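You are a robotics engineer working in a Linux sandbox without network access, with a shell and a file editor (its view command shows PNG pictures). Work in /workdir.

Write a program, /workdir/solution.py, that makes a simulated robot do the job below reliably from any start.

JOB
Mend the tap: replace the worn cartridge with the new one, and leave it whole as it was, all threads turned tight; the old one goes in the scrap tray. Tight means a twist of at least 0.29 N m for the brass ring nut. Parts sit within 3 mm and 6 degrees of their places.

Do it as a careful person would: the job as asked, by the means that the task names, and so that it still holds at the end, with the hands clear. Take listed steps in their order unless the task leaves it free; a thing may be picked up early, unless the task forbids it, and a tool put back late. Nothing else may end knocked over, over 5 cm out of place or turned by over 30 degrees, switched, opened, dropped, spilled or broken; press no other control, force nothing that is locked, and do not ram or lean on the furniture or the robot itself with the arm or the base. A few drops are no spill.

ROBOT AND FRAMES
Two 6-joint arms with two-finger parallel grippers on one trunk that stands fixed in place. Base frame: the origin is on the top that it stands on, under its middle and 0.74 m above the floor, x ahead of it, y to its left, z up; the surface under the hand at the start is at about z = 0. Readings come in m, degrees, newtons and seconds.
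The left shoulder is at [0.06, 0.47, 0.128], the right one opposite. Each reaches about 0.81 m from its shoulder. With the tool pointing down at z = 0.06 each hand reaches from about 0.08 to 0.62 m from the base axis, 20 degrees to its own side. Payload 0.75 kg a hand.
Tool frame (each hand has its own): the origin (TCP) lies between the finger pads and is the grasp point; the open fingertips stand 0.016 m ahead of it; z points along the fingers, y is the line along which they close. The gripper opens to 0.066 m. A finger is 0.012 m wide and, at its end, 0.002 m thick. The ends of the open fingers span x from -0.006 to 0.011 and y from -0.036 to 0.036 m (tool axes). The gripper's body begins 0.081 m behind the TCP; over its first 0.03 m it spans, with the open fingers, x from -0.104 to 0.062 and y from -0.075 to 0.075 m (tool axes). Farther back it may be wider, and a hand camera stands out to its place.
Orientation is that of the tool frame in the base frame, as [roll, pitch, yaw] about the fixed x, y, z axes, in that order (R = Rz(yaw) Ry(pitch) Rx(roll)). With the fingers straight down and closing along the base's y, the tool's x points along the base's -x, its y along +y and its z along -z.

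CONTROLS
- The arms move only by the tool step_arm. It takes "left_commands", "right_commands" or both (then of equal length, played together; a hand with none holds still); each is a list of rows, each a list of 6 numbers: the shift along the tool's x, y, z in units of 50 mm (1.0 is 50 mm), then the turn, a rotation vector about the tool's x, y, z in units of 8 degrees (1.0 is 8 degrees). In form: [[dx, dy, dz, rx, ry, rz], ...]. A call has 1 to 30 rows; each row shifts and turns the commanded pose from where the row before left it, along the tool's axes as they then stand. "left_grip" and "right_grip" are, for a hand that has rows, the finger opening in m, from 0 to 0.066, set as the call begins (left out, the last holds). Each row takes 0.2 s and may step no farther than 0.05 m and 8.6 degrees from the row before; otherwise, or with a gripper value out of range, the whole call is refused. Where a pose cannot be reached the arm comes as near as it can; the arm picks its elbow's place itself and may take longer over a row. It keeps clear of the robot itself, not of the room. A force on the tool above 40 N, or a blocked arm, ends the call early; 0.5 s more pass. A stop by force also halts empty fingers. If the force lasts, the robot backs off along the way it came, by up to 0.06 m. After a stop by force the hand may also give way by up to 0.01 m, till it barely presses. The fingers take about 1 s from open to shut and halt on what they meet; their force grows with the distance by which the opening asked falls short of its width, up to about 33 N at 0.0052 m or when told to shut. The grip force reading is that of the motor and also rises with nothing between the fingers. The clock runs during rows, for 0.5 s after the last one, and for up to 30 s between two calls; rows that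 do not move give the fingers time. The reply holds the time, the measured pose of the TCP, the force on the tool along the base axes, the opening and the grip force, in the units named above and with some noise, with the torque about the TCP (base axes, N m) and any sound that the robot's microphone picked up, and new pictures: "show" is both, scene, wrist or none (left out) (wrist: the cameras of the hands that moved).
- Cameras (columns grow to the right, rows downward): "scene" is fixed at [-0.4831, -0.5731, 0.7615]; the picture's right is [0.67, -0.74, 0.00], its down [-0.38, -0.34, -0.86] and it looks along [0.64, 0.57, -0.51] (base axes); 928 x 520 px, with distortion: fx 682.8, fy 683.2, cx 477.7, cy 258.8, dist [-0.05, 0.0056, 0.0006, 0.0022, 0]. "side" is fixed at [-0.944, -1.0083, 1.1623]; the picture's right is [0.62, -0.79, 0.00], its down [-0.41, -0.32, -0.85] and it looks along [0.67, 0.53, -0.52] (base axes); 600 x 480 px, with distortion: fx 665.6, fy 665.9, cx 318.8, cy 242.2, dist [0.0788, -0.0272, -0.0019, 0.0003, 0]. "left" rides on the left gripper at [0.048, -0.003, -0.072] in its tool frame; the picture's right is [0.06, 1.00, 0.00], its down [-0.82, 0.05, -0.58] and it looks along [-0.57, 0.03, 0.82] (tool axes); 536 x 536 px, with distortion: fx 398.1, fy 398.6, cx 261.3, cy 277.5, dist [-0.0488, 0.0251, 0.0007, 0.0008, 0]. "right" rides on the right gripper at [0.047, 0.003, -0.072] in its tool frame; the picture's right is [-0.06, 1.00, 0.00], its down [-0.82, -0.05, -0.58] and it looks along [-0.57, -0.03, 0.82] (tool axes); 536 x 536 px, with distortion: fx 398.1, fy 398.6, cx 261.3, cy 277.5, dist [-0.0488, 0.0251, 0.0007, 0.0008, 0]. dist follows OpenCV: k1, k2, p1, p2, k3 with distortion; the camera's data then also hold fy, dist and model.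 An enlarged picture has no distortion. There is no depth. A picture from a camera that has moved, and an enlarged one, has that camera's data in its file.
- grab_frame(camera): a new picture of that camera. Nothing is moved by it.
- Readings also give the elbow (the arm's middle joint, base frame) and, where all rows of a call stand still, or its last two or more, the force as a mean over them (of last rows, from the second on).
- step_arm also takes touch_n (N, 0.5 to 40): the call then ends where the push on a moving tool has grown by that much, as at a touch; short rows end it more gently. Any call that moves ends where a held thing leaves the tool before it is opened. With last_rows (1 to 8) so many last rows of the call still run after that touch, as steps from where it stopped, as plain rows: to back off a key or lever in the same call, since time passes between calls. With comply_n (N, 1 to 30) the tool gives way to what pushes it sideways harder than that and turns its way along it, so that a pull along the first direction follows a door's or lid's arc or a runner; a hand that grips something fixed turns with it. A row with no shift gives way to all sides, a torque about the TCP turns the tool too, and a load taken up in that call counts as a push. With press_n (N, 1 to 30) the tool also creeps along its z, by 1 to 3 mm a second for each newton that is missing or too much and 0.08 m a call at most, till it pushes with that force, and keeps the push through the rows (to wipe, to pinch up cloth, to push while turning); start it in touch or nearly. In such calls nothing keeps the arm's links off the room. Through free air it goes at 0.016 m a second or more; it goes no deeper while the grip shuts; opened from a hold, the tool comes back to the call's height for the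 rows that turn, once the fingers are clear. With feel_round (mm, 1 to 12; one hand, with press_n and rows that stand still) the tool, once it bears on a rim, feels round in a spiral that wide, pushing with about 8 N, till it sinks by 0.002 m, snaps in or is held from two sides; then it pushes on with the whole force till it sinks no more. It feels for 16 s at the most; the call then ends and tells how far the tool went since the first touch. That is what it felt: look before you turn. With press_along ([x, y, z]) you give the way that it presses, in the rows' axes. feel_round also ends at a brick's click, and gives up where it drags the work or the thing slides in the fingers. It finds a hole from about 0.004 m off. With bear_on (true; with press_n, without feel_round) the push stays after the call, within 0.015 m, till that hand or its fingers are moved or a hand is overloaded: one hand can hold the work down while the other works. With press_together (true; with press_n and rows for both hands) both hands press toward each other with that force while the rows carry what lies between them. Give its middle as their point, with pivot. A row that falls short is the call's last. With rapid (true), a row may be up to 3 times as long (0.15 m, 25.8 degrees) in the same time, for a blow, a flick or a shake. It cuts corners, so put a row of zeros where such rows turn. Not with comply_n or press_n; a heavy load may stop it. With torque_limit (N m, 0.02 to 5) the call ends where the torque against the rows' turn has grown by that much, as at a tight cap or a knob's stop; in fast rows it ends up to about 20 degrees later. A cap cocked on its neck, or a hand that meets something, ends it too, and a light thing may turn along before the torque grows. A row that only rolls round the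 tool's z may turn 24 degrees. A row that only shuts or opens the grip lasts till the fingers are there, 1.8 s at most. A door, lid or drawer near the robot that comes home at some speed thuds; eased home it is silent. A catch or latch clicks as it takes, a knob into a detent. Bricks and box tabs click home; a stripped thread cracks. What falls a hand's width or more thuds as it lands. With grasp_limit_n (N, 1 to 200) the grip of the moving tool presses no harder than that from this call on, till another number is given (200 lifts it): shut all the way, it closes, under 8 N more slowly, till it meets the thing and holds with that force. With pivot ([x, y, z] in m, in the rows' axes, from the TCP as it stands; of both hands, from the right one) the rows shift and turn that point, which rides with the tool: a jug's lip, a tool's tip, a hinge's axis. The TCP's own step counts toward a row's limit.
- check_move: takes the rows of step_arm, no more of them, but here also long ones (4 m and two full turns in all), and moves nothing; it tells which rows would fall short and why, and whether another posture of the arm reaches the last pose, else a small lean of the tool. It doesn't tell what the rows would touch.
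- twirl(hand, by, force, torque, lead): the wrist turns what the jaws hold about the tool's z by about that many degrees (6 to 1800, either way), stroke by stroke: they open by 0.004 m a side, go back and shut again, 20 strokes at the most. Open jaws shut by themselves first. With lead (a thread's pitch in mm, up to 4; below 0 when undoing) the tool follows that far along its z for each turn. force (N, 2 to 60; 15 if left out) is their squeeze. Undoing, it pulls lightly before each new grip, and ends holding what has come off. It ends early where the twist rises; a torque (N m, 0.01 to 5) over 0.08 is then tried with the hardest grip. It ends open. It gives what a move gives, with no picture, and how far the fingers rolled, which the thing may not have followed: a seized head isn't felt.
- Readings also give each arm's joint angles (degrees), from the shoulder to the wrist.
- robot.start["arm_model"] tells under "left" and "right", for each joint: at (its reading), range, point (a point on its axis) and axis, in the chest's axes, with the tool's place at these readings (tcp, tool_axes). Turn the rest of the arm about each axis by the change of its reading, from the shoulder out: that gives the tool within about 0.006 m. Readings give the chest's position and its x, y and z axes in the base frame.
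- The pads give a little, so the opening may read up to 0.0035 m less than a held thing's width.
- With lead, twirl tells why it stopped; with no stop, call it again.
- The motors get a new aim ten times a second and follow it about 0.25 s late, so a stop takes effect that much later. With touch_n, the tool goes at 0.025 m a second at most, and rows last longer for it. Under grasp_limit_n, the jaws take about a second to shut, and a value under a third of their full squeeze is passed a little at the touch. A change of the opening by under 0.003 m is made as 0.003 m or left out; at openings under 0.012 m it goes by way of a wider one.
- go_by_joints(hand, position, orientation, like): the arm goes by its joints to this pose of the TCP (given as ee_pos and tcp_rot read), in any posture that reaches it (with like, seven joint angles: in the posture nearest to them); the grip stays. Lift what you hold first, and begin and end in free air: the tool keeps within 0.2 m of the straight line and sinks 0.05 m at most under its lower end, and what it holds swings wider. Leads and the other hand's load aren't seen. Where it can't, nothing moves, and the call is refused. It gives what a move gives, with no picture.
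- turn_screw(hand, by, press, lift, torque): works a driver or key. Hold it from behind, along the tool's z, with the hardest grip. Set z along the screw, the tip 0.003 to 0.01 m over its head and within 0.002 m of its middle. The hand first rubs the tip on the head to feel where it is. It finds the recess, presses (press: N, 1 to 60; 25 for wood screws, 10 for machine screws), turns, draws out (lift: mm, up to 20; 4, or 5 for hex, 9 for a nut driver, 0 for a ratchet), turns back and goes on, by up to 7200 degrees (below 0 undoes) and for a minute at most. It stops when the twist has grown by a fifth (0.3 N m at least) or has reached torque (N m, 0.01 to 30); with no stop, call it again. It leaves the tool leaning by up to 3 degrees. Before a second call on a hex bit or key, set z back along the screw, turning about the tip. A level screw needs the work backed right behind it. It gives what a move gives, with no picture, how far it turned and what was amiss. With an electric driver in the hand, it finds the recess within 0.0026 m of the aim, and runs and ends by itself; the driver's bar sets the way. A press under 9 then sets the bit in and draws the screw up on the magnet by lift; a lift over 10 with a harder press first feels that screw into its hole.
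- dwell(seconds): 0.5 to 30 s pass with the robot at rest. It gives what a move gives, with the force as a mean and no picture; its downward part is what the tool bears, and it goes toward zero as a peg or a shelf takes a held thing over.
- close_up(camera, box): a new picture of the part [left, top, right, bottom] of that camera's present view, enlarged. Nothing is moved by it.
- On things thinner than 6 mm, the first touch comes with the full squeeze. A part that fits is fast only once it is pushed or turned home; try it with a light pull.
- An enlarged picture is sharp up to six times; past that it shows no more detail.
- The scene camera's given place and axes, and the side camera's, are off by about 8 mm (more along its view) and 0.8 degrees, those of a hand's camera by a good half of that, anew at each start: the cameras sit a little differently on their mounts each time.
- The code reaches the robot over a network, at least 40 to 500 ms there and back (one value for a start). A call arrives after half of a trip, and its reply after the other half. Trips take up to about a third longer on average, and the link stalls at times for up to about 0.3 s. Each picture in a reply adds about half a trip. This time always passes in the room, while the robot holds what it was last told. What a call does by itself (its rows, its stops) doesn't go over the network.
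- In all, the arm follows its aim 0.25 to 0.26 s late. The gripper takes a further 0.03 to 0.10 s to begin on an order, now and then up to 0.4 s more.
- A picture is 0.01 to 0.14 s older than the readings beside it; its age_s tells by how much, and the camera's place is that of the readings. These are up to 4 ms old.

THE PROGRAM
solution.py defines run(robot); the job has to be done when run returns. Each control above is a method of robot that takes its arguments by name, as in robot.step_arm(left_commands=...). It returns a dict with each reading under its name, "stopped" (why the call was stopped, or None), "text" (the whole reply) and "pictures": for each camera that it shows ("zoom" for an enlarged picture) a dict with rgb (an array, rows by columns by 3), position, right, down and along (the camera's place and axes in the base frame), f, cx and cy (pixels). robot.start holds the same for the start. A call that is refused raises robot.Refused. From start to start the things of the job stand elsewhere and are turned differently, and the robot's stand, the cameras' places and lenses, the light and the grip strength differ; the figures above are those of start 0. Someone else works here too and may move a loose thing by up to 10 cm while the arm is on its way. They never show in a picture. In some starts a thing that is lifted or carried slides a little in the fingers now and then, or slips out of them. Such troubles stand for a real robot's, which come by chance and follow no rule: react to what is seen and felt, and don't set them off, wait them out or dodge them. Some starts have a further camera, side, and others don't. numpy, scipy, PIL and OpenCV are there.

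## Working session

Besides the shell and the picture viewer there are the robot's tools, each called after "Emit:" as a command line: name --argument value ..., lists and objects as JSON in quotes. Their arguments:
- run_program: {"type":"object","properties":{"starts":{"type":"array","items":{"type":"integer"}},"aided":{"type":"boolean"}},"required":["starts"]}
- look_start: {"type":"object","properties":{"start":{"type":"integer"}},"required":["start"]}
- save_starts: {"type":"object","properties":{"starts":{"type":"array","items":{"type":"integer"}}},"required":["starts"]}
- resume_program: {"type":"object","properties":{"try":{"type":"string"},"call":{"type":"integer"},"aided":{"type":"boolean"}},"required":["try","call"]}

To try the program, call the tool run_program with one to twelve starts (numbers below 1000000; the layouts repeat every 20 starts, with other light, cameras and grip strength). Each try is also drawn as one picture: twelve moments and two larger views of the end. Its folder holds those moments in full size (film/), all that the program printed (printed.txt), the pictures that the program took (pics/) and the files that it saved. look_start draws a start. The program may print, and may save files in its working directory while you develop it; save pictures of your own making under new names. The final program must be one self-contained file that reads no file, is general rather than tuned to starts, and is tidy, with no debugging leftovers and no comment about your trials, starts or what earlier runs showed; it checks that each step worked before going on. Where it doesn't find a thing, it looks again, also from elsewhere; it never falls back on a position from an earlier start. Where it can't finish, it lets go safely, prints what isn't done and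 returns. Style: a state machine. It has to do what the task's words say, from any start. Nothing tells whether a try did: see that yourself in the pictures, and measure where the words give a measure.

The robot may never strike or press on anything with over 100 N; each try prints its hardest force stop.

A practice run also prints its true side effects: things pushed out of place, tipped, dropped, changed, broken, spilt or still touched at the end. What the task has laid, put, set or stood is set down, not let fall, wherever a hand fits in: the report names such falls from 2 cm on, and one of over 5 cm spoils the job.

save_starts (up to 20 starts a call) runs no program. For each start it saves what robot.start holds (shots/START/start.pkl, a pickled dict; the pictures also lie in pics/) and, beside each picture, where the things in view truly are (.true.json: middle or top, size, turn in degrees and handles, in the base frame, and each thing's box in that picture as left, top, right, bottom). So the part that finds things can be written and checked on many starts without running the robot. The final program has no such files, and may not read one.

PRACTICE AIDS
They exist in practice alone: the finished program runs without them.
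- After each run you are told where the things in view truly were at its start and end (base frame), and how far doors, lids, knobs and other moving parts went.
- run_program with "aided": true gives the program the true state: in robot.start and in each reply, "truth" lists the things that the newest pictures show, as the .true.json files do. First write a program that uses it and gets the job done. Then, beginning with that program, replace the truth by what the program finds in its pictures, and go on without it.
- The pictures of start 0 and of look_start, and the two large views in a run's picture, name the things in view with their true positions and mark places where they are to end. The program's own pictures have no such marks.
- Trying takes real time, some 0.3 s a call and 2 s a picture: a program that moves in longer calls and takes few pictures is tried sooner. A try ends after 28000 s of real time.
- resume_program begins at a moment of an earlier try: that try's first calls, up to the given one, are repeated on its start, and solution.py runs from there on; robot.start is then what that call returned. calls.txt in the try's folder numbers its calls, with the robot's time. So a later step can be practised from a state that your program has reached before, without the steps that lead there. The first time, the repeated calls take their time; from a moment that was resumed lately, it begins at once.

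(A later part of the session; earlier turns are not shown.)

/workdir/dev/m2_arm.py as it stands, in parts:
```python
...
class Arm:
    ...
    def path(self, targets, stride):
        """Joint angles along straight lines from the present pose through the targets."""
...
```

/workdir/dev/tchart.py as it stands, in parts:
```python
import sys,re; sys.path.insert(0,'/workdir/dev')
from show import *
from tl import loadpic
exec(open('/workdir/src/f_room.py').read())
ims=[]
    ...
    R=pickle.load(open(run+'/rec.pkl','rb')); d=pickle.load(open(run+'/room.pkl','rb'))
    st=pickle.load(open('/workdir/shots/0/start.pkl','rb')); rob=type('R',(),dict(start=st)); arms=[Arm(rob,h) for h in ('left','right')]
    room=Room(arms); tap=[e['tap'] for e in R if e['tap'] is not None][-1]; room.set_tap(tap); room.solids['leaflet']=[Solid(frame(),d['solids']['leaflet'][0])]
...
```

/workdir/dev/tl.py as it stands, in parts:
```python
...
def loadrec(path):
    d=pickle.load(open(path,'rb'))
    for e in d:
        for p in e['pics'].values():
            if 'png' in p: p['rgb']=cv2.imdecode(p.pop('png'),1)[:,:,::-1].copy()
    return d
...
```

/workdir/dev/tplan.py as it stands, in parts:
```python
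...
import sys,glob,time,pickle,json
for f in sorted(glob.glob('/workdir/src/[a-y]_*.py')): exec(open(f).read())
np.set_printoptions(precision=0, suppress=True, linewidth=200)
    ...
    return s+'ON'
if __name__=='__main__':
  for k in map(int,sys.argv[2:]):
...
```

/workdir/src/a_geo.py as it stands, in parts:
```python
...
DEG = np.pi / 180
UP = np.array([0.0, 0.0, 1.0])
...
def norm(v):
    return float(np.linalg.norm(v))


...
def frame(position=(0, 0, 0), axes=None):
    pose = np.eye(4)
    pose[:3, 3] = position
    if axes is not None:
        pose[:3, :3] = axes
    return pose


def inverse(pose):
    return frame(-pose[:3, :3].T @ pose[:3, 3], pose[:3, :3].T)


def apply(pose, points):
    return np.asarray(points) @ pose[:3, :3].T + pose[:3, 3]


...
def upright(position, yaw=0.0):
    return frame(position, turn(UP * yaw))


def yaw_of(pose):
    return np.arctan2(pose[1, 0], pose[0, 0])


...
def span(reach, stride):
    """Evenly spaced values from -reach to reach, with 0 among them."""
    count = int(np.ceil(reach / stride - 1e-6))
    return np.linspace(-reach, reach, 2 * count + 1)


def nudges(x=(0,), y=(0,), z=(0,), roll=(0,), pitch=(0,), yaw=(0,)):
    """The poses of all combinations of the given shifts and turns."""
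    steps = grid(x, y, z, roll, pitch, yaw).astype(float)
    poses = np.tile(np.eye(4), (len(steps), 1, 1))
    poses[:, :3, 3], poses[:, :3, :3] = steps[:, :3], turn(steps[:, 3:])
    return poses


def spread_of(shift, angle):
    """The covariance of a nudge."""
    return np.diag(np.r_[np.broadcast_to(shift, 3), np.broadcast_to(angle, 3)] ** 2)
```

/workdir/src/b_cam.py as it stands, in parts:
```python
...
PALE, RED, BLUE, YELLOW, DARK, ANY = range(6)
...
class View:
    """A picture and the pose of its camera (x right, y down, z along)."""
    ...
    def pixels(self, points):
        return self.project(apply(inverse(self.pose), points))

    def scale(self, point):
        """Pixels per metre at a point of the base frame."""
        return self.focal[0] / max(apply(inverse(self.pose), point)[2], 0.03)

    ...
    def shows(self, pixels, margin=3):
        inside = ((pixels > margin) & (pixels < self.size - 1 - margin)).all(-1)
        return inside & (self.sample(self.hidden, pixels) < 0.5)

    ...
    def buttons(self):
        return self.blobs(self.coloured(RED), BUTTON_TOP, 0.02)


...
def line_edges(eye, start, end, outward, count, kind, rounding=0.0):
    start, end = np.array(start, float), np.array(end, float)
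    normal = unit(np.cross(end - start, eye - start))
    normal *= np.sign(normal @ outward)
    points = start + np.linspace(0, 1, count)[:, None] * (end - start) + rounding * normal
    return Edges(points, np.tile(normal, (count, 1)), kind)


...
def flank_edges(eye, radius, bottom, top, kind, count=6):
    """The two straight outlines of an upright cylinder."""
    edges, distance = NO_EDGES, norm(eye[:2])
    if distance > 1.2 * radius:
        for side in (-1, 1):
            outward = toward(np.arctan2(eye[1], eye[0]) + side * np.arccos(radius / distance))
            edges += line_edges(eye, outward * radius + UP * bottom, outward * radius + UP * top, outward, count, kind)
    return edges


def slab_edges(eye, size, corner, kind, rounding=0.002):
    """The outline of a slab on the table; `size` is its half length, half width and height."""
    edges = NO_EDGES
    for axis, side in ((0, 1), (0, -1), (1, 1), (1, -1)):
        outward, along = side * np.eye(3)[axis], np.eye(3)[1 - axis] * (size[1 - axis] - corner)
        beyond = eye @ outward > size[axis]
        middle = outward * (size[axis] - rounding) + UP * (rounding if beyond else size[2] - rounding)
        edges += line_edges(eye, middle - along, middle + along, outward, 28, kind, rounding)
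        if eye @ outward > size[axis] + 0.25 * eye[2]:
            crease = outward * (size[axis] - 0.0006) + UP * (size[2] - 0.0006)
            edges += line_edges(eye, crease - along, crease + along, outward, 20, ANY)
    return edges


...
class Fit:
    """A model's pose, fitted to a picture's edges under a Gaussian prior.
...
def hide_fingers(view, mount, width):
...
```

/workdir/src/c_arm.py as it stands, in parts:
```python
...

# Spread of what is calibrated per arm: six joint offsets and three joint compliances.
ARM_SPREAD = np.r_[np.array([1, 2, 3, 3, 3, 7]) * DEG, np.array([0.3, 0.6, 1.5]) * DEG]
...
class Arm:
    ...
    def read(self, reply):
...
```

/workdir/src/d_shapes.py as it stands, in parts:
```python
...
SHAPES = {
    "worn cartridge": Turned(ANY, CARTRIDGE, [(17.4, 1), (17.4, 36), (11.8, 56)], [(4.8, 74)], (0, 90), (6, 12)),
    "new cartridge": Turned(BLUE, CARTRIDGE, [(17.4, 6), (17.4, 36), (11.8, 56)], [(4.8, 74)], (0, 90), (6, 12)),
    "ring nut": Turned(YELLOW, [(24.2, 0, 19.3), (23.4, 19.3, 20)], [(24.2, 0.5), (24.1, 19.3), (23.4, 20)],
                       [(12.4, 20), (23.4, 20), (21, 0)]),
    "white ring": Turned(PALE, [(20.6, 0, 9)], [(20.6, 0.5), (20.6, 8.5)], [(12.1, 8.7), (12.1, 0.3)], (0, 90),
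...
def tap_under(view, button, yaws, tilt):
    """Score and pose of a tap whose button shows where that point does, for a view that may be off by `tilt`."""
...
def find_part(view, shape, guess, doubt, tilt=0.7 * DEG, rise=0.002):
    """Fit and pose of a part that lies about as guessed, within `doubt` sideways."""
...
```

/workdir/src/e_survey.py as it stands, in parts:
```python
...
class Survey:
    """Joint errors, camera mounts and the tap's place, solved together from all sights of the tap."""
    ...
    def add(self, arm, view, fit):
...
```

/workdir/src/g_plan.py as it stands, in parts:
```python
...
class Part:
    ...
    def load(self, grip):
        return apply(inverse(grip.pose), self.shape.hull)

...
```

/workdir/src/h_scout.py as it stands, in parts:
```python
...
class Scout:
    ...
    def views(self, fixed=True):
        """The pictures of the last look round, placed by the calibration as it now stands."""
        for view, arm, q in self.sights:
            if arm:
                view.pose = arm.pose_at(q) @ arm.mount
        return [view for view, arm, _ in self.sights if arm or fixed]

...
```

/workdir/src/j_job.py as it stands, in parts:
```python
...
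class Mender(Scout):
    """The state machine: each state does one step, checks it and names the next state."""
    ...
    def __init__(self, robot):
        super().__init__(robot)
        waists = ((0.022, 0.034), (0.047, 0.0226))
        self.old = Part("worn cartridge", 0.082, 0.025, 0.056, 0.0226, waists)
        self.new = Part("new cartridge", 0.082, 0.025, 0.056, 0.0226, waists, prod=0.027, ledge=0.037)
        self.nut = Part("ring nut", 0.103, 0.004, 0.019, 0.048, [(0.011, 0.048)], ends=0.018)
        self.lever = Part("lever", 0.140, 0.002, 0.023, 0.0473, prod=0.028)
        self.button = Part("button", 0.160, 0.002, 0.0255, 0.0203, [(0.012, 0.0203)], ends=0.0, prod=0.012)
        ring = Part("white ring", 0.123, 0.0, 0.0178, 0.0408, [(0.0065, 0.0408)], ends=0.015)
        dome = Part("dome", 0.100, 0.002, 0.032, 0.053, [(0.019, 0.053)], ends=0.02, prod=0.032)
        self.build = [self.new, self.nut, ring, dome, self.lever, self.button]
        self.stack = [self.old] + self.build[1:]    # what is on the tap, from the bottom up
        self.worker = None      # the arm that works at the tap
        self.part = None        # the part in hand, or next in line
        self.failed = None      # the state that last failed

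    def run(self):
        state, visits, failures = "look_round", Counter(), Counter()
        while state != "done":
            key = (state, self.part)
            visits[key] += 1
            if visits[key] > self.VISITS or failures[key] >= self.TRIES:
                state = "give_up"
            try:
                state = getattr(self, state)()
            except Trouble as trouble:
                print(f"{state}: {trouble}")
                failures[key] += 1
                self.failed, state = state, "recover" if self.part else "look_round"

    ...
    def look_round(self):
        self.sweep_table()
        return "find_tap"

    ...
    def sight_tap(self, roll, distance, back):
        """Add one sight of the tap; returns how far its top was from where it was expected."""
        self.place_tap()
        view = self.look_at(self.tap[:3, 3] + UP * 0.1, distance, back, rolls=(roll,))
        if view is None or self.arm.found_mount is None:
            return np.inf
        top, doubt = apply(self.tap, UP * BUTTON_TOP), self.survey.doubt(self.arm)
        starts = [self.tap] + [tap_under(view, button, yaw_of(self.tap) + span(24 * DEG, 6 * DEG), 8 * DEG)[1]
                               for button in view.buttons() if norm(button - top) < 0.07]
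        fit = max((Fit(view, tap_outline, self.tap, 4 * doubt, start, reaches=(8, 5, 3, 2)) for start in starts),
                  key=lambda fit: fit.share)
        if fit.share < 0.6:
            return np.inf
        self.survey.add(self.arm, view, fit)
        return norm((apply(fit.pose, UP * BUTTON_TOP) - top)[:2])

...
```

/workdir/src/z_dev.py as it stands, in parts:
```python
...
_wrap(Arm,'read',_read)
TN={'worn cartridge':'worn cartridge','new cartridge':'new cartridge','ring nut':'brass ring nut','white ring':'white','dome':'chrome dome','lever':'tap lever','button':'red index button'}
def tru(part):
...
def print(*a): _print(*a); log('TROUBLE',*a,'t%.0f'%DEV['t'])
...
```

View /tmp/a.png

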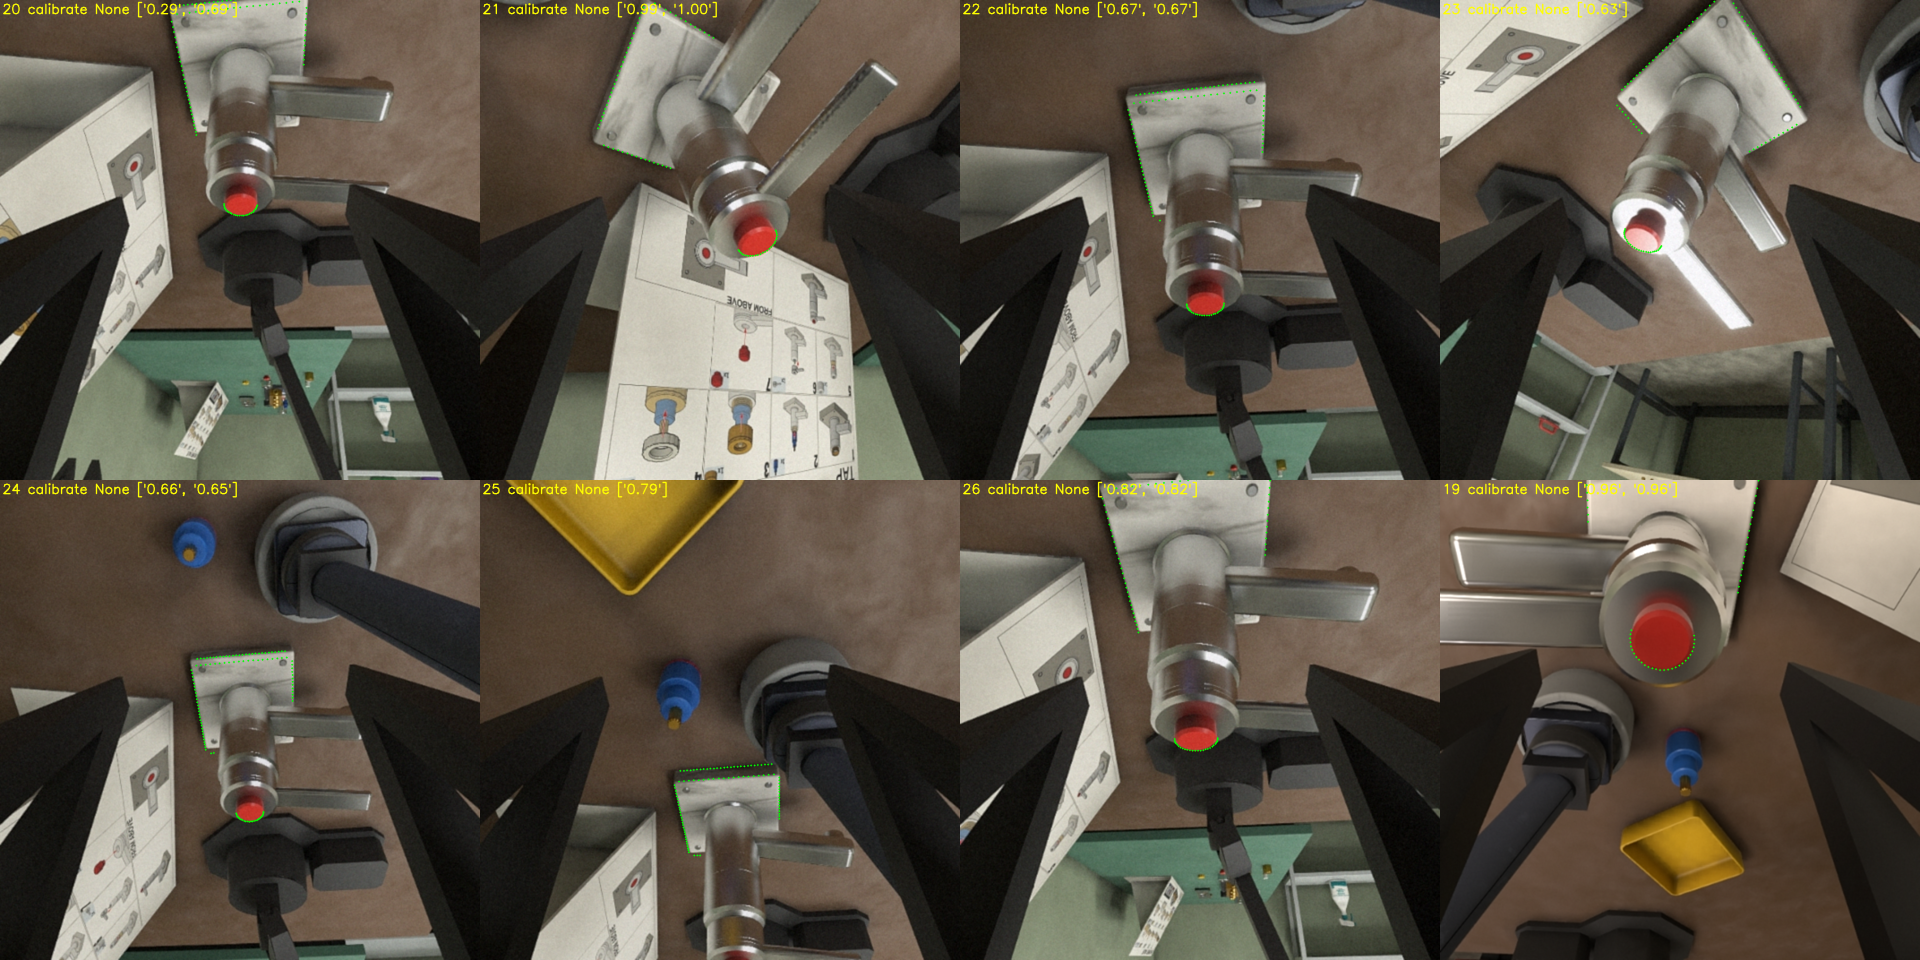

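```bash
cd /workdir; ls shots | tr '\n' ' '; ls -d runs/*/rec.pkl | wc -l; ls runs/*/rec.pkl | sed 's/runs.//; s/.rec.pkl//' | tr '\n' ' '; cat dev/tl.py | head -30; python3 - <<'E'
import pickle
for k in (0,1,10,16):
    s=pickle.load(open(f'shots/{k}/start.pkl','rb')); print(s['chest position'],s['arm_model']['right']['point'][:2])
E
head -c 600 runs/029_start30/calls.txt; ls runs/029_start30/pics | head
```

```text
0 1 10 11 12 13 14 15 16 17 18 19 2 3 4 5 6 7 8 9 64
004_start0 004_start16 004_start2 005_start0 005_start1 005_start9 007_start0 008_start0 009_start0 010_start0 011_start0 013_start0 014_start0 015_start0 016_start0 017_start0 018_start0 019_start0 020_start2 020_start6 020_start7 021_start1 021_start2 021_start3 021_start4 021_start5 021_start6 021_start8 023_start10 023_start11 023_start12 023_start13 023_start14 023_start5 023_start8 023_start9 024_start20 024_start21 024_start22 024_start28 024_start30 024_start31 024_start34 026_start10 026_start11 026_start15 026_start16 026_start4 026_start6 026_start8 028_start10 028_start16 028_start17 028_start18 028_start19 028_start23 028_start25 029_start10 029_start24 029_start26 029_start27 029_start30 029_start36 029_start37 import numpy as np, cv2, pickle, json, glob
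from scipy.spatial.transform import Rotation as Rot
np.set_printoptions(precision=4, suppress=True, linewidth=170)
def loadpic(base):
    p=json.load(open(base+'.json')); p['rgb']=cv2.imread(base+'.png')[:,:,::-1].copy(); return p
def loadrec(path):
    d=pickle.load(open(path,'rb'))
    for e in d:
        for p in e['pics'].values():
            if 'png' in p: p['rgb']=cv2.imdecode(p.pop('png'),1)[:,:,::-1].copy()
    return d
def ray(p,uv):
    K=np.array([[p['f'],0,p['cx']],[0,p.get('fy',p['f']),p['cy']],[0,0,1]])
    n=cv2.undistortPoints(np.array(uv,float).reshape(-1,1,2),K,np.array(p.get('dist',[0]*5),float)).reshape(-1,2)
    return n[:,:1]*np.array(p['right'])+n[:,1:]*np.array(p['down'])+np.array(p['along'])
def onz(p,uv,z):
    r=ray(p,uv); o=np.array(p['position']); return o+r*((z-o[2])/r[:,2:])
[0.0, 0.0001, 0.128] [[0.06, -0.47, -0.048], [0.06, -0.47, 0.0]]
[0.0002, -0.0002, 0.1279] [[0.06, -0.47, -0.048], [0.06, -0.47, 0.0]]
[-0.0, 0.0, 0.1281] [[0.06, -0.47, -0.048], [0.06, -0.47, 0.0]]
[0.0, 0.0002, 0.1281] [[0.06, -0.47, -0.048], [0.06, -0.47, 0.0]]
1 1.9 s step_arm
2 2.2 s grab_frame
3 2.7 s grab_frame
4 4.5 s step_arm
5 4.8 s grab_frame
6 7.6 s step_arm
7 7.9 s grab_frame
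8 10.5 s step_arm
9 10.8 s grab_frame
10 13.3 s step_arm
11 13.6 s grab_frame
12 17.8 s step_arm
13 19.5 s step_arm
14 19.8 s grab_frame
15 22.6 s step_arm
16 22.9 s grab_frame
17 25.5 s step_arm
18 25.8 s grab_frame
19 28.4 s step_arm
20 28.7 s grab_frame
21 32.9 s step_arm
22 37.7 s step_arm
23 38.0 s grab_frame
24 40.4 s step_arm
25 40.7 s grab_frame
26 44.1 s step_arm
27 44.4 s grab_frame
28 47.9 s step_arm
29 48.1 s grab_frame
30 51.6 s step_arm
31 51.9 s grab_fra000_left.json
000_left.png
000_right.json
000_right.png
000_scene.json
000_scene.png
000_side.json
000_side.png
002_scene.json
002_scene.png
```

```bash
cd /workdir; cat > dev/tcal.py <<'E'
# tcal.py runs... : replays the calibration from the recorded pictures, and checks it on the new cartridge
import sys,glob,pickle,os
sys.path.insert(0,'/workdir/dev')
from tl import loadrec
for f in sorted(glob.glob(os.environ.get('SRC','/workdir/src')+'/[a-y]_*.py')): exec(open(f).read())
np.set_printoptions(precision=1,suppress=True,linewidth=200)
start=pickle.load(open('/workdir/shots/0/start.pkl','rb'))
class Rob:
    start=start
    class Refused(Exception): pass
def view_of(arm,e):
    arm.q=e['q']; arm.width=e['width']
    v=View(e['pics']['p'])
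    v.pose=arm.pose@arm.mount; hide_fingers(v,arm.mount,e['width']); return v
def replay(run,verbose=False):
    R=loadrec(glob.glob(f'/workdir/runs/{run}/rec.pkl')[0])
    M=Mender(Rob()); arms={a.hand:a for a in M.arms}
    for e in R:
        a=arms[e['hand']]
        if a.found_mount is None: a.found_mount=a.mount=e['mount']
    out=[]
    e=[e for e in R if e['state']=='find_tap'][-1]; a=M.arm=arms[e['hand']]; v=view_of(a,e)
    for button in v.buttons():
        score,tap=tap_under(v,button,span(175*DEG,9*DEG),8*DEG)
        fit=Fit(v,tap_outline,tap,spread_of(0.01,3*DEG),reaches=(6,4,2.5,2))
        if score>0.5 and fit.share>0.6:
            M.survey=Survey(M.arms,upright(button,yaw_of(fit.pose))); M.survey.add(a,v,fit); break
    else: print(run,'TAP NOT FOUND',score,fit.share); return
    shares={'left':[],'right':[]}; add=Survey.add; views=[]
    def spy(s,arm,view,fit): shares[arm.hand].append(fit.share); views.append((view,fit.pose,fit.share)); add(s,arm,view,fit)
    Survey.add=spy
    for e in R:
        if e['state']!='calibrate': continue
        a=M.arm=arms[e['hand']]; v=view_of(a,e); M.look_at=lambda *x,**k:v
        if M.sight_tap(0,0,0)==np.inf: shares[a.hand].append(0); views.append((v,None,0))
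    Survey.add=add
    T={t['name']:t for e in R[:30] for t in e['truth'] or [] if 'centre' in t}
    res={}
    if 'new cartridge' in T and 'red index button' in T:
        true_tap=upright(np.array(T['red index button']['centre'])*[1,1,0]); c=np.array(T['new cartridge']['centre'])*[1,1,0]
        guess=upright(apply(M.tap@inverse(true_tap),c))
        for e in R:
            t=next((t for t in e['truth'] or [] if t['name']=='new cartridge' and 'centre' in t),None)
            if t is None or norm(np.array(t['centre'])-T['new cartridge']['centre'])>0.001 or e['state'] in('look_round','find_tap','calibrate') or e['width']<0.04: continue
            v=view_of(arms[e['hand']],e)
            if not (v.shows(v.pixels(apply(guess,SHAPES['new cartridge'].hull))[:,None]).mean()>0.8 and v.scale(c)>1400): continue
            fit,pose=find_part(v,SHAPES['new cartridge'],guess,0.02,2*DEG,0.01)
            if fit.share>0.6 and len(res.get(e['hand'],[]))<4: res.setdefault(e['hand'],[]).append((pose-guess)[:3,3]*1e3)
    print(run,'L %.2f/%.2f'%(np.mean(shares['left']),min(shares['left'])),'R',' '.join('%.2f'%s for s in shares['right']),'| Rerr',arms['right'].errors[[1,2,4,6,7,8]]/DEG,'|',{h[0]:np.mean(r,0) for h,r in res.items()},flush=True)
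    return views
if __name__=='__main__':
    for run in sys.argv[1:]: replay(run)
E
export OMP_NUM_THREADS=1 OPENBLAS_NUM_THREADS=1
(python3 dev/tcal.py $(cd runs; ls -d 029_start* 028_start*) > /tmp/c1.txt &
python3 dev/tcal.py $(cd runs; ls -d 024_start* 026_start*) > /tmp/c2.txt; wait); cat /tmp/c1.txt /tmp/c2.txt | sed 's/array//g'
```

```text
028_start10 L 0.96/0.87 R 0.91 0.99 0.87 0.74 0.83 0.86 0.86 | Rerr [ 0.7 -1.1 -2.  -0.  -0.   1.3] | {'r': ([ 0.8,  2.3, -0.1])}
028_start16 L 0.95/0.81 R 0.88 0.94 0.89 0.78 0.84 0.88 0.89 | Rerr [ 0.8 -0.2  0.2 -0.  -0.1  1.3] | {'r': ([ 0.1,  1.9, -0.4]), 'l': ([0.2, 0.7, 0. ])}
028_start17 L 0.97/0.92 R 0.72 0.79 0.61 0.84 0.78 0.85 0.74 | Rerr [-0.5 -1.4  1.   0.   0.2  1.1] | {'r': ([ 2.9,  2.9, -0.8]), 'l': ([ 0.3,  0.2, -0.4])}
028_start18 L 0.95/0.88 R 1.00 1.00 0.99 0.96 0.92 0.96 0.99 | Rerr [-0.8  1.   0.1  0.1 -0.1  1. ] | {'r': ([0.3, 0.8, 0.3]), 'l': ([-0.2, -0.3, -1.1])}
028_start19 L 0.98/0.93 R 0.75 0.82 0.66 0.92 0.91 0.98 0.90 | Rerr [-0.2 -1.6  0.3  0.   0.5  0.2] | {'r': ([0.9, 1.6, 1. ]), 'l': ([-0.2, -0.1, -0.3])}
028_start23 L 0.97/0.91 R 0.96 0.92 0.98 0.92 0.85 0.92 0.94 | Rerr [-0.3 -0.5 -0.9  0.1  0.   0.1] | {'r': ([-0.1,  1.6,  0.9]), 'l': ([-0.6,  1.3, -0.9])}
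028_start25 L 0.95/0.89 R 0.95 0.88 0.90 0.97 0.91 0.93 0.89 | Rerr [-0.9  1.   1.2  0.1 -0.4  0.5] | {'l': ([-1.3, -2.4, -0.2])}
029_start10 L 0.96/0.86 R 0.98 0.98 0.85 0.72 0.83 0.84 0.86 | Rerr [ 0.7 -1.5 -1.9 -0.   0.   1.2] | {'r': ([ 1.3,  3. , -0.1]), 'l': ([ 0.3, -0.8,  0.7])}
029_start24 L 0.95/0.87 R 0.94 0.91 0.87 1.00 0.90 0.93 0.88 | Rerr [-0.1 -0.2  1.6  0.   0.2 -0.3] | {'r': ([1. , 2.2, 0.5]), 'l': ([-1.6,  0.7, -1.2])}
029_start26 L 0.95/0.84 R 0.89 0.81 0.89 0.87 0.83 0.91 0.82 | Rerr [ 0.9 -0.7  2.  -0.   0.1  0.5] | {'r': ([ 0.6,  2.1, -0. ]), 'l': ([-0.3,  0.6, -2.6])}
029_start27 L 0.99/0.93 R 0.92 0.84 0.89 0.87 0.89 0.94 0.82 | Rerr [ 1.2 -1.1  0.7 -0.   0.1  0.6] | {'r': ([ 0.3,  2.3, -0.4]), 'l': ([-1.3,  0.4,  0.2])}
029_start30 L 0.98/0.94 R 0.70 0.99 0.67 0.63 0.66 0.79 0.84 | Rerr [  2.8 -13.5   2.1  -0.1   2.6  -3.1] | {'r': ([1.1, 5.6, 8.2])}
029_start36 L 0.97/0.92 R 0.74 0.99 0.70 0.63 0.66 0.87 0.90 | Rerr [ 2.6 -9.7  3.9 -0.1  1.8 -1.9] | {'r': ([0. , 4.1, 5.7])}
029_start37 L 0.96/0.92 R 0.85 0.89 0.89 0.89 0.84 0.90 0.90 | Rerr [-0.6 -1.3  0.7  0.   0.3  0.5] | {'r': ([ 2. ,  1.7, -1.8]), 'l': ([ 0.3, -0.5, -1.2])}
024_start20 L 0.96/0.80 R 0.88 0.73 0.90 0.87 0.82 0.83 0.92 | Rerr [-1.8  2.7  0.6  0.1 -0.4  1.9] | {}
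024_start21 L 0.96/0.87 R 0.94 0.88 0.89 0.99 0.62 0.78 0.83 | Rerr [ 0.2 -3.1  0.9  0.   1.1 -4.4] | {}
024_start22 L 0.98/0.94 R 0.98 0.93 0.99 0.97 0.86 0.91 0.96 | Rerr [-0.3 -1.1 -0.1  0.1  0.4 -0.7] | {}
024_start28 L 0.98/0.91 R 0.95 0.95 0.91 0.96 0.86 0.95 0.99 | Rerr [-1.5  2.7 -2.2  0.1 -0.5 -0.1] | {}
024_start30 L 0.98/0.94 R 0.88 0.96 0.83 0.00 0.00 0.85 0.96 | Rerr [ 1.3 -2.7 -1.5 -0.1  0.2  0. ] | {}
024_start31 L 0.96/0.90 R 0.94 0.90 0.92 0.99 0.90 0.97 0.91 | Rerr [-0.2  1.5  1.6  0.  -0.6  1.5] | {}
024_start34 L 0.98/0.94 R 0.98 0.95 0.94 0.91 0.95 1.00 0.97 | Rerr [ 0.8 -1.  -1.  -0.   0.1  0.2] | {'r': ([0.8, 2.1, 0.6]), 'l': ([-0.6,  0.9,  0.1])}
026_start10 L 0.95/0.86 R 0.98 0.99 0.86 0.73 0.83 0.84 0.85 | Rerr [ 0.9 -1.5 -1.9 -0.  -0.   1.3] | {'r': ([0.6, 2.5, 0.2])}
026_start11 L 0.98/0.92 R 0.94 0.91 0.91 0.89 0.91 0.98 0.82 | Rerr [-0.4  0.5  1.   0.  -0.1  0.6] | {'r': ([1.1, 1. , 0.3]), 'l': ([-1.2, -0.6, -0.6])}
026_start15 L 0.95/0.89 R 0.92 0.94 0.87 0.97 0.90 0.96 0.92 | Rerr [-0.9 -0.   0.1  0.1  0.2  0.2] | {'l': ([-0.8,  0.3, -1. ])}
026_start16 L 0.95/0.81 R 0.89 0.98 0.90 0.73 0.84 0.89 0.91 | Rerr [ 0.8 -0.2  0.3 -0.  -0.1  1.2] | {'r': ([-0.2,  1.9, -0.3])}
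026_start4 L 0.96/0.91 R 0.92 0.92 0.92 0.99 0.89 0.94 0.87 | Rerr [-0.2 -1.2  1.8  0.   0.4 -0. ] | {'r': ([0.8, 1.6, 0.2]), 'l': ([ 0.3,  1.3, -0.5])}
026_start6 L 0.96/0.90 R 0.94 0.87 0.91 0.93 0.89 0.98 0.89 | Rerr [ 0.5 -0.2  1.9  0.   0.1  0.3] | {'r': ([-1.2,  2. , -0.4]), 'l': ([-0.8,  0.7, -1.7])}
026_start8 L 0.99/0.94 R 1.00 0.96 0.99 0.96 0.89 0.99 0.96 0.94 0.93 0.96 0.99 1.00 | Rerr [ 0.  -0.2 -1.7  0.   0.   0.2] | {'l': ([-0.1,  0.5,  1.2]), 'r': ([ 0.3, -0.9, -0.5])}
```

```bash
cd /workdir; cp -r src keep/src_029; rm -rf /tmp/sA; cp -r src /tmp/sA; python3 - <<'E'
p='/tmp/sA/b_cam.py'; s=open(p).read()
old=s[s.index('        beyond = eye @ outward > size[axis]\n'):s.index('    return edges\n\n\ndef behind_cylinder')]
new='''        beyond, facing = eye @ outward > size[axis], eye @ outward > size[axis] + 0.25 * eye[2]
        middle = outward * (size[axis] - rounding) + UP * (rounding if beyond else size[2] - rounding)
        edges += line_edges(eye, middle - along, middle + along, outward, 28, ANY if facing and kind == PALE else kind, rounding)
        if facing:
            crease = outward * (size[axis] - 0.0006) + UP * (size[2] - 0.0006)
            edges += line_edges(eye, crease - along, crease + along, outward, 20, ANY)
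'''
open(p,'w').write(s.replace(old,new))
E
export OMP_NUM_THREADS=1 OPENBLAS_NUM_THREADS=1 SRC=/tmp/sA
(python3 dev/tcal.py $(cd runs; ls -d 029_start* 028_start*) > /tmp/c1.txt &
python3 dev/tcal.py $(cd runs; ls -d 024_start* 026_start*) > /tmp/c2.txt; wait); cat /tmp/c1.txt /tmp/c2.txt | sed 's/array//g'
```

```text
028_start10 L 0.96/0.87 R 0.91 0.99 0.91 0.74 0.88 0.95 0.86 | Rerr [ 0.7 -1.1 -2.  -0.  -0.1  1.3] | {'r': ([ 0.7,  2.3, -0.1])}
028_start16 L 0.95/0.81 R 0.91 0.95 0.92 0.78 0.89 0.93 0.89 | Rerr [ 0.8 -0.2  0.2 -0.  -0.1  1.3] | {'r': ([ 0.1,  1.9, -0.4]), 'l': ([0.2, 0.7, 0. ])}
028_start17 L 0.97/0.92 R 0.71 0.78 0.72 0.86 0.63 0.77 0.86 | Rerr [-0.4 -8.8  3.2  0.2  2.  -3. ] | {'r': ([2.8, 1.7, 1.7]), 'l': ([ 0.3,  0.3, -0.5])}
028_start18 L 0.95/0.88 R 1.00 1.00 0.99 0.96 0.93 0.96 0.99 | Rerr [-0.8  1.   0.1  0.1 -0.1  1. ] | {'r': ([0.3, 0.8, 0.3]), 'l': ([-0.2, -0.3, -1.1])}
028_start19 L 0.98/0.93 R 0.75 0.81 0.68 0.92 0.91 0.97 0.88 | Rerr [-0.2 -1.6  0.3  0.   0.5  0.2] | {'r': ([0.9, 1.6, 1. ]), 'l': ([-0.2, -0.1, -0.3])}
028_start23 L 0.97/0.91 R 1.00 0.92 0.96 0.92 0.84 0.91 0.94 | Rerr [-0.3 -0.7 -0.8  0.1  0.1  0.1] | {'r': ([-0.1,  1.7,  1. ]), 'l': ([-0.6,  1.3, -0.9])}
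028_start25 L 0.95/0.89 R 0.94 0.88 0.89 0.97 0.90 0.95 0.89 | Rerr [-0.9  1.   1.2  0.1 -0.4  0.5] | {'l': ([-1.4, -2.7, -0.3])}
029_start10 L 0.96/0.86 R 0.98 0.98 0.86 0.72 0.90 0.93 0.88 | Rerr [ 0.7 -1.5 -1.9 -0.   0.   1.2] | {'r': ([ 1.7,  2.8, -0.3]), 'l': ([ 0.3, -0.8,  0.7])}
029_start24 L 0.95/0.87 R 0.95 0.91 0.86 1.00 0.92 0.92 0.81 | Rerr [-0.3 -0.1  1.6  0.   0.2 -0.3] | {'r': ([1.2, 2.2, 0.5]), 'l': ([-1.6,  0.7, -1.2])}
029_start26 L 0.95/0.84 R 0.89 0.81 0.86 0.86 0.82 0.88 0.81 | Rerr [ 1.  -0.8  2.1 -0.   0.2  0.4] | {'r': ([0.6, 2.2, 0.1]), 'l': ([-0.3,  0.6, -2.6])}
029_start27 L 0.99/0.93 R 0.93 0.82 0.88 0.89 0.90 0.97 0.88 | Rerr [ 1.6 -0.4  1.  -0.1 -0.2  1.6] | {'r': ([-0.1,  3.2, -0. ]), 'l': ([-1.8,  0.6,  0.5])}
029_start30 L 0.98/0.94 R 0.72 0.99 0.75 0.64 0.85 0.60 0.83 | Rerr [ 5.  -4.6  0.9 -0.2 -0.8  6.6] | {'r': ([ 2.3, 12.7,  4.1])}
029_start36 L 0.97/0.92 R 0.75 0.99 0.70 0.63 0.67 0.87 0.90 | Rerr [ 2.7 -9.7  3.9 -0.1  1.8 -1.9] | {'r': ([0. , 4.2, 5.7])}
029_start37 L 0.96/0.92 R 0.85 1.00 0.86 0.91 0.83 0.90 0.89 | Rerr [-0.8 -0.8  0.2  0.1  0.3  0.5] | {'r': ([ 1.3,  1.4, -1.8]), 'l': ([ 0.4, -0.4, -1.3])}
024_start20 L 0.96/0.80 R 0.88 0.80 0.88 0.86 0.82 0.86 0.92 | Rerr [-1.7  3.4  0.9  0.1 -0.7  2.2] | {}
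024_start21 L 0.96/0.87 R 0.92 0.91 0.87 0.99 0.84 0.89 0.87 | Rerr [ 1.7 -3.3  0.6 -0.1  0.7 -0.5] | {'r': ([-0.6,  0.8,  1.7])}
024_start22 L 0.98/0.94 R 0.98 0.93 0.98 0.96 0.85 0.91 0.96 | Rerr [-0.3 -0.7 -0.4  0.1  0.3  0.4] | {}
024_start28 L 0.97/0.91 R 0.95 0.95 0.91 0.96 0.85 0.95 0.99 | Rerr [-1.5  2.6 -2.2  0.1 -0.5 -0.1] | {}
024_start30 L 0.98/0.94 R 0.88 0.96 0.88 0.00 0.00 0.92 0.94 | Rerr [ 1.3 -2.7 -1.5 -0.1  0.2  0. ] | {}
024_start31 L 0.97/0.90 R 0.94 0.90 0.91 0.98 0.90 0.96 0.91 | Rerr [-0.2  1.5  1.6  0.1 -0.6  1.5] | {}
024_start34 L 0.98/0.94 R 1.00 0.96 0.94 0.91 0.95 1.00 0.97 | Rerr [ 0.8 -1.1 -1.  -0.   0.1  0.2] | {'r': ([0.8, 2. , 0.7]), 'l': ([-0.6,  1. ,  0.2])}
026_start10 L 0.95/0.86 R 0.98 0.99 0.89 0.73 0.90 0.98 0.86 | Rerr [ 0.9 -1.5 -1.9 -0.1 -0.   1.3] | {'r': ([0.6, 2.5, 0.2])}
026_start11 L 0.98/0.92 R 0.93 0.90 0.89 0.90 0.90 0.95 0.85 | Rerr [-0.3  0.3  1.1  0.  -0.   0.6] | {'r': ([1.3, 1. , 0.4]), 'l': ([-1.2, -0.6, -0.6])}
026_start15 L 0.95/0.88 R 0.92 0.94 0.87 0.97 0.90 0.97 0.92 | Rerr [-0.8 -0.1  0.2  0.1  0.2  0.2] | {'l': ([-0.8,  0.3, -1. ])}
026_start16 L 0.95/0.81 R 0.91 0.98 0.92 0.74 0.90 0.95 0.91 | Rerr [ 0.9 -0.3  0.3 -0.  -0.1  1.2] | {'r': ([-0.2,  2. , -0.3])}
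026_start4 L 0.96/0.91 R 0.92 0.92 0.93 0.99 0.89 0.93 0.87 | Rerr [-0.2 -1.2  1.8  0.   0.4 -0. ] | {'r': ([0.9, 1.6, 0.2]), 'l': ([ 0.3,  1.3, -0.5])}
026_start6 L 0.97/0.90 R 0.94 0.90 0.92 0.95 0.90 0.98 0.91 | Rerr [ 0.9 -0.8  2.4 -0.   0.1  0.2] | {'r': ([-1. ,  2.7,  0. ]), 'l': ([-1.1,  0.8, -1.5])}
026_start8 L 0.99/0.94 R 1.00 0.96 0.99 0.96 0.89 0.99 0.96 0.94 0.93 0.96 0.98 1.00 | Rerr [ 0.1 -0.2 -1.7  0.   0.   0.2] | {'l': ([-0.1,  0.5,  1.2]), 'r': ([ 0.3, -0.9, -0.5])}
```

```bash
cd /workdir; rm -rf /tmp/sB; cp -r /tmp/sA /tmp/sB; python3 - <<'E'
p='/tmp/sB/j_job.py'; s=open(p).read()
old=s[s.index('        fit = max((Fit(view, tap_outline, self.tap, 4 * doubt'):s.index('            return np.inf\n        self.survey.add')]
new='''        swings = frame(top) @ nudges(roll=span(3 * DEG, 3 * DEG), pitch=span(3 * DEG, 3 * DEG)) @ frame(-top)
        fit = max((Fit(view, tap_outline, self.tap, 4 * doubt, swing @ start, reaches=(8, 5, 3, 2))
                   for start in starts for swing in swings), key=lambda fit: fit.share)
        if fit.share < 0.6:
'''
open(p,'w').write(s.replace(old,new))
E
export OMP_NUM_THREADS=1 OPENBLAS_NUM_THREADS=1 SRC=/tmp/sB
time (python3 dev/tcal.py 029_start30 029_start36 028_start17 028_start19 029_start10 > /tmp/c1.txt &
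python3 dev/tcal.py 024_start20 024_start21 029_start26 029_start27 028_start16 > /tmp/c2.txt; wait); cat /tmp/c1.txt /tmp/c2.txt | sed 's/array//g'
```

```text
029_start30 L 0.99/0.95 R 0.92 1.00 0.88 0.77 0.86 0.93 0.92 | Rerr [ 1.2 -2.  -1.9 -0.1  0.1  1.1] | {'r': ([ 1. ,  2.4, -0.1])}
029_start36 L 0.98/0.92 R 0.84 0.99 0.87 0.72 0.84 0.94 0.90 | Rerr [ 1.6 -1.   0.1 -0.1 -0.   0.8] | {'r': ([-0.3,  1.6, -1.1])}
028_start17 L 0.97/0.93 R 0.89 0.96 0.79 0.96 0.82 0.86 0.89 | Rerr [-0.9  0.2  0.1  0.   0.   0.9] | {'r': ([ 2.2,  1.3, -1.2]), 'l': ([ 0.8,  0.7, -0.4])}
028_start19 L 0.99/0.94 R 0.99 0.88 0.91 0.99 0.92 0.97 0.88 | Rerr [-0.2 -1.  -0.   0.   0.4  0.1] | {'r': ([0.5, 1.5, 0.5]), 'l': ([-0.1, -0.1, -0.3])}
029_start10 L 0.96/0.88 R 1.00 0.99 0.88 0.73 0.93 0.93 0.88 | Rerr [ 0.7 -1.5 -2.  -0.   0.1  1.1] | {'r': ([1.6, 2.8, 0.5]), 'l': ([ 0.3, -0.8,  0.6])}
024_start20 L 0.98/0.85 R 0.88 0.85 0.87 0.88 0.82 0.88 0.92 | Rerr [-1.3  1.8  1.1  0.1 -0.3  1.1] | {}
024_start21 L 0.96/0.87 R 0.96 0.88 1.00 0.99 0.85 0.91 0.81 | Rerr [ 1.9 -3.5  0.8 -0.1  0.6 -0.1] | {'r': ([-0.7,  0.8,  2.3])}
029_start26 L 0.96/0.84 R 0.89 0.84 0.88 0.89 0.85 0.92 0.87 | Rerr [ 0.6 -0.3  2.2  0.   0.1  0.5] | {'r': ([0.6, 2.5, 0.4]), 'l': ([-1. ,  0.8, -2.1])}
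029_start27 L 0.99/0.93 R 0.92 0.85 0.90 0.89 0.89 0.95 0.83 | Rerr [ 1.2 -1.   0.7 -0.   0.1  0.6] | {'r': ([ 0.3,  2.3, -0.5]), 'l': ([-1.3,  0.4,  0.2])}
028_start16 L 0.96/0.82 R 0.91 0.98 0.90 0.79 0.89 0.93 0.97 | Rerr [ 1.2 -0.6  0.1 -0.  -0.1  1.1] | {'r': ([-0.2,  1.9, -0.6]), 'l': ([ 0.1,  0.6, -0.1])}
real	0m52.319s
user	1m42.366s
sys	0m0.363s
```

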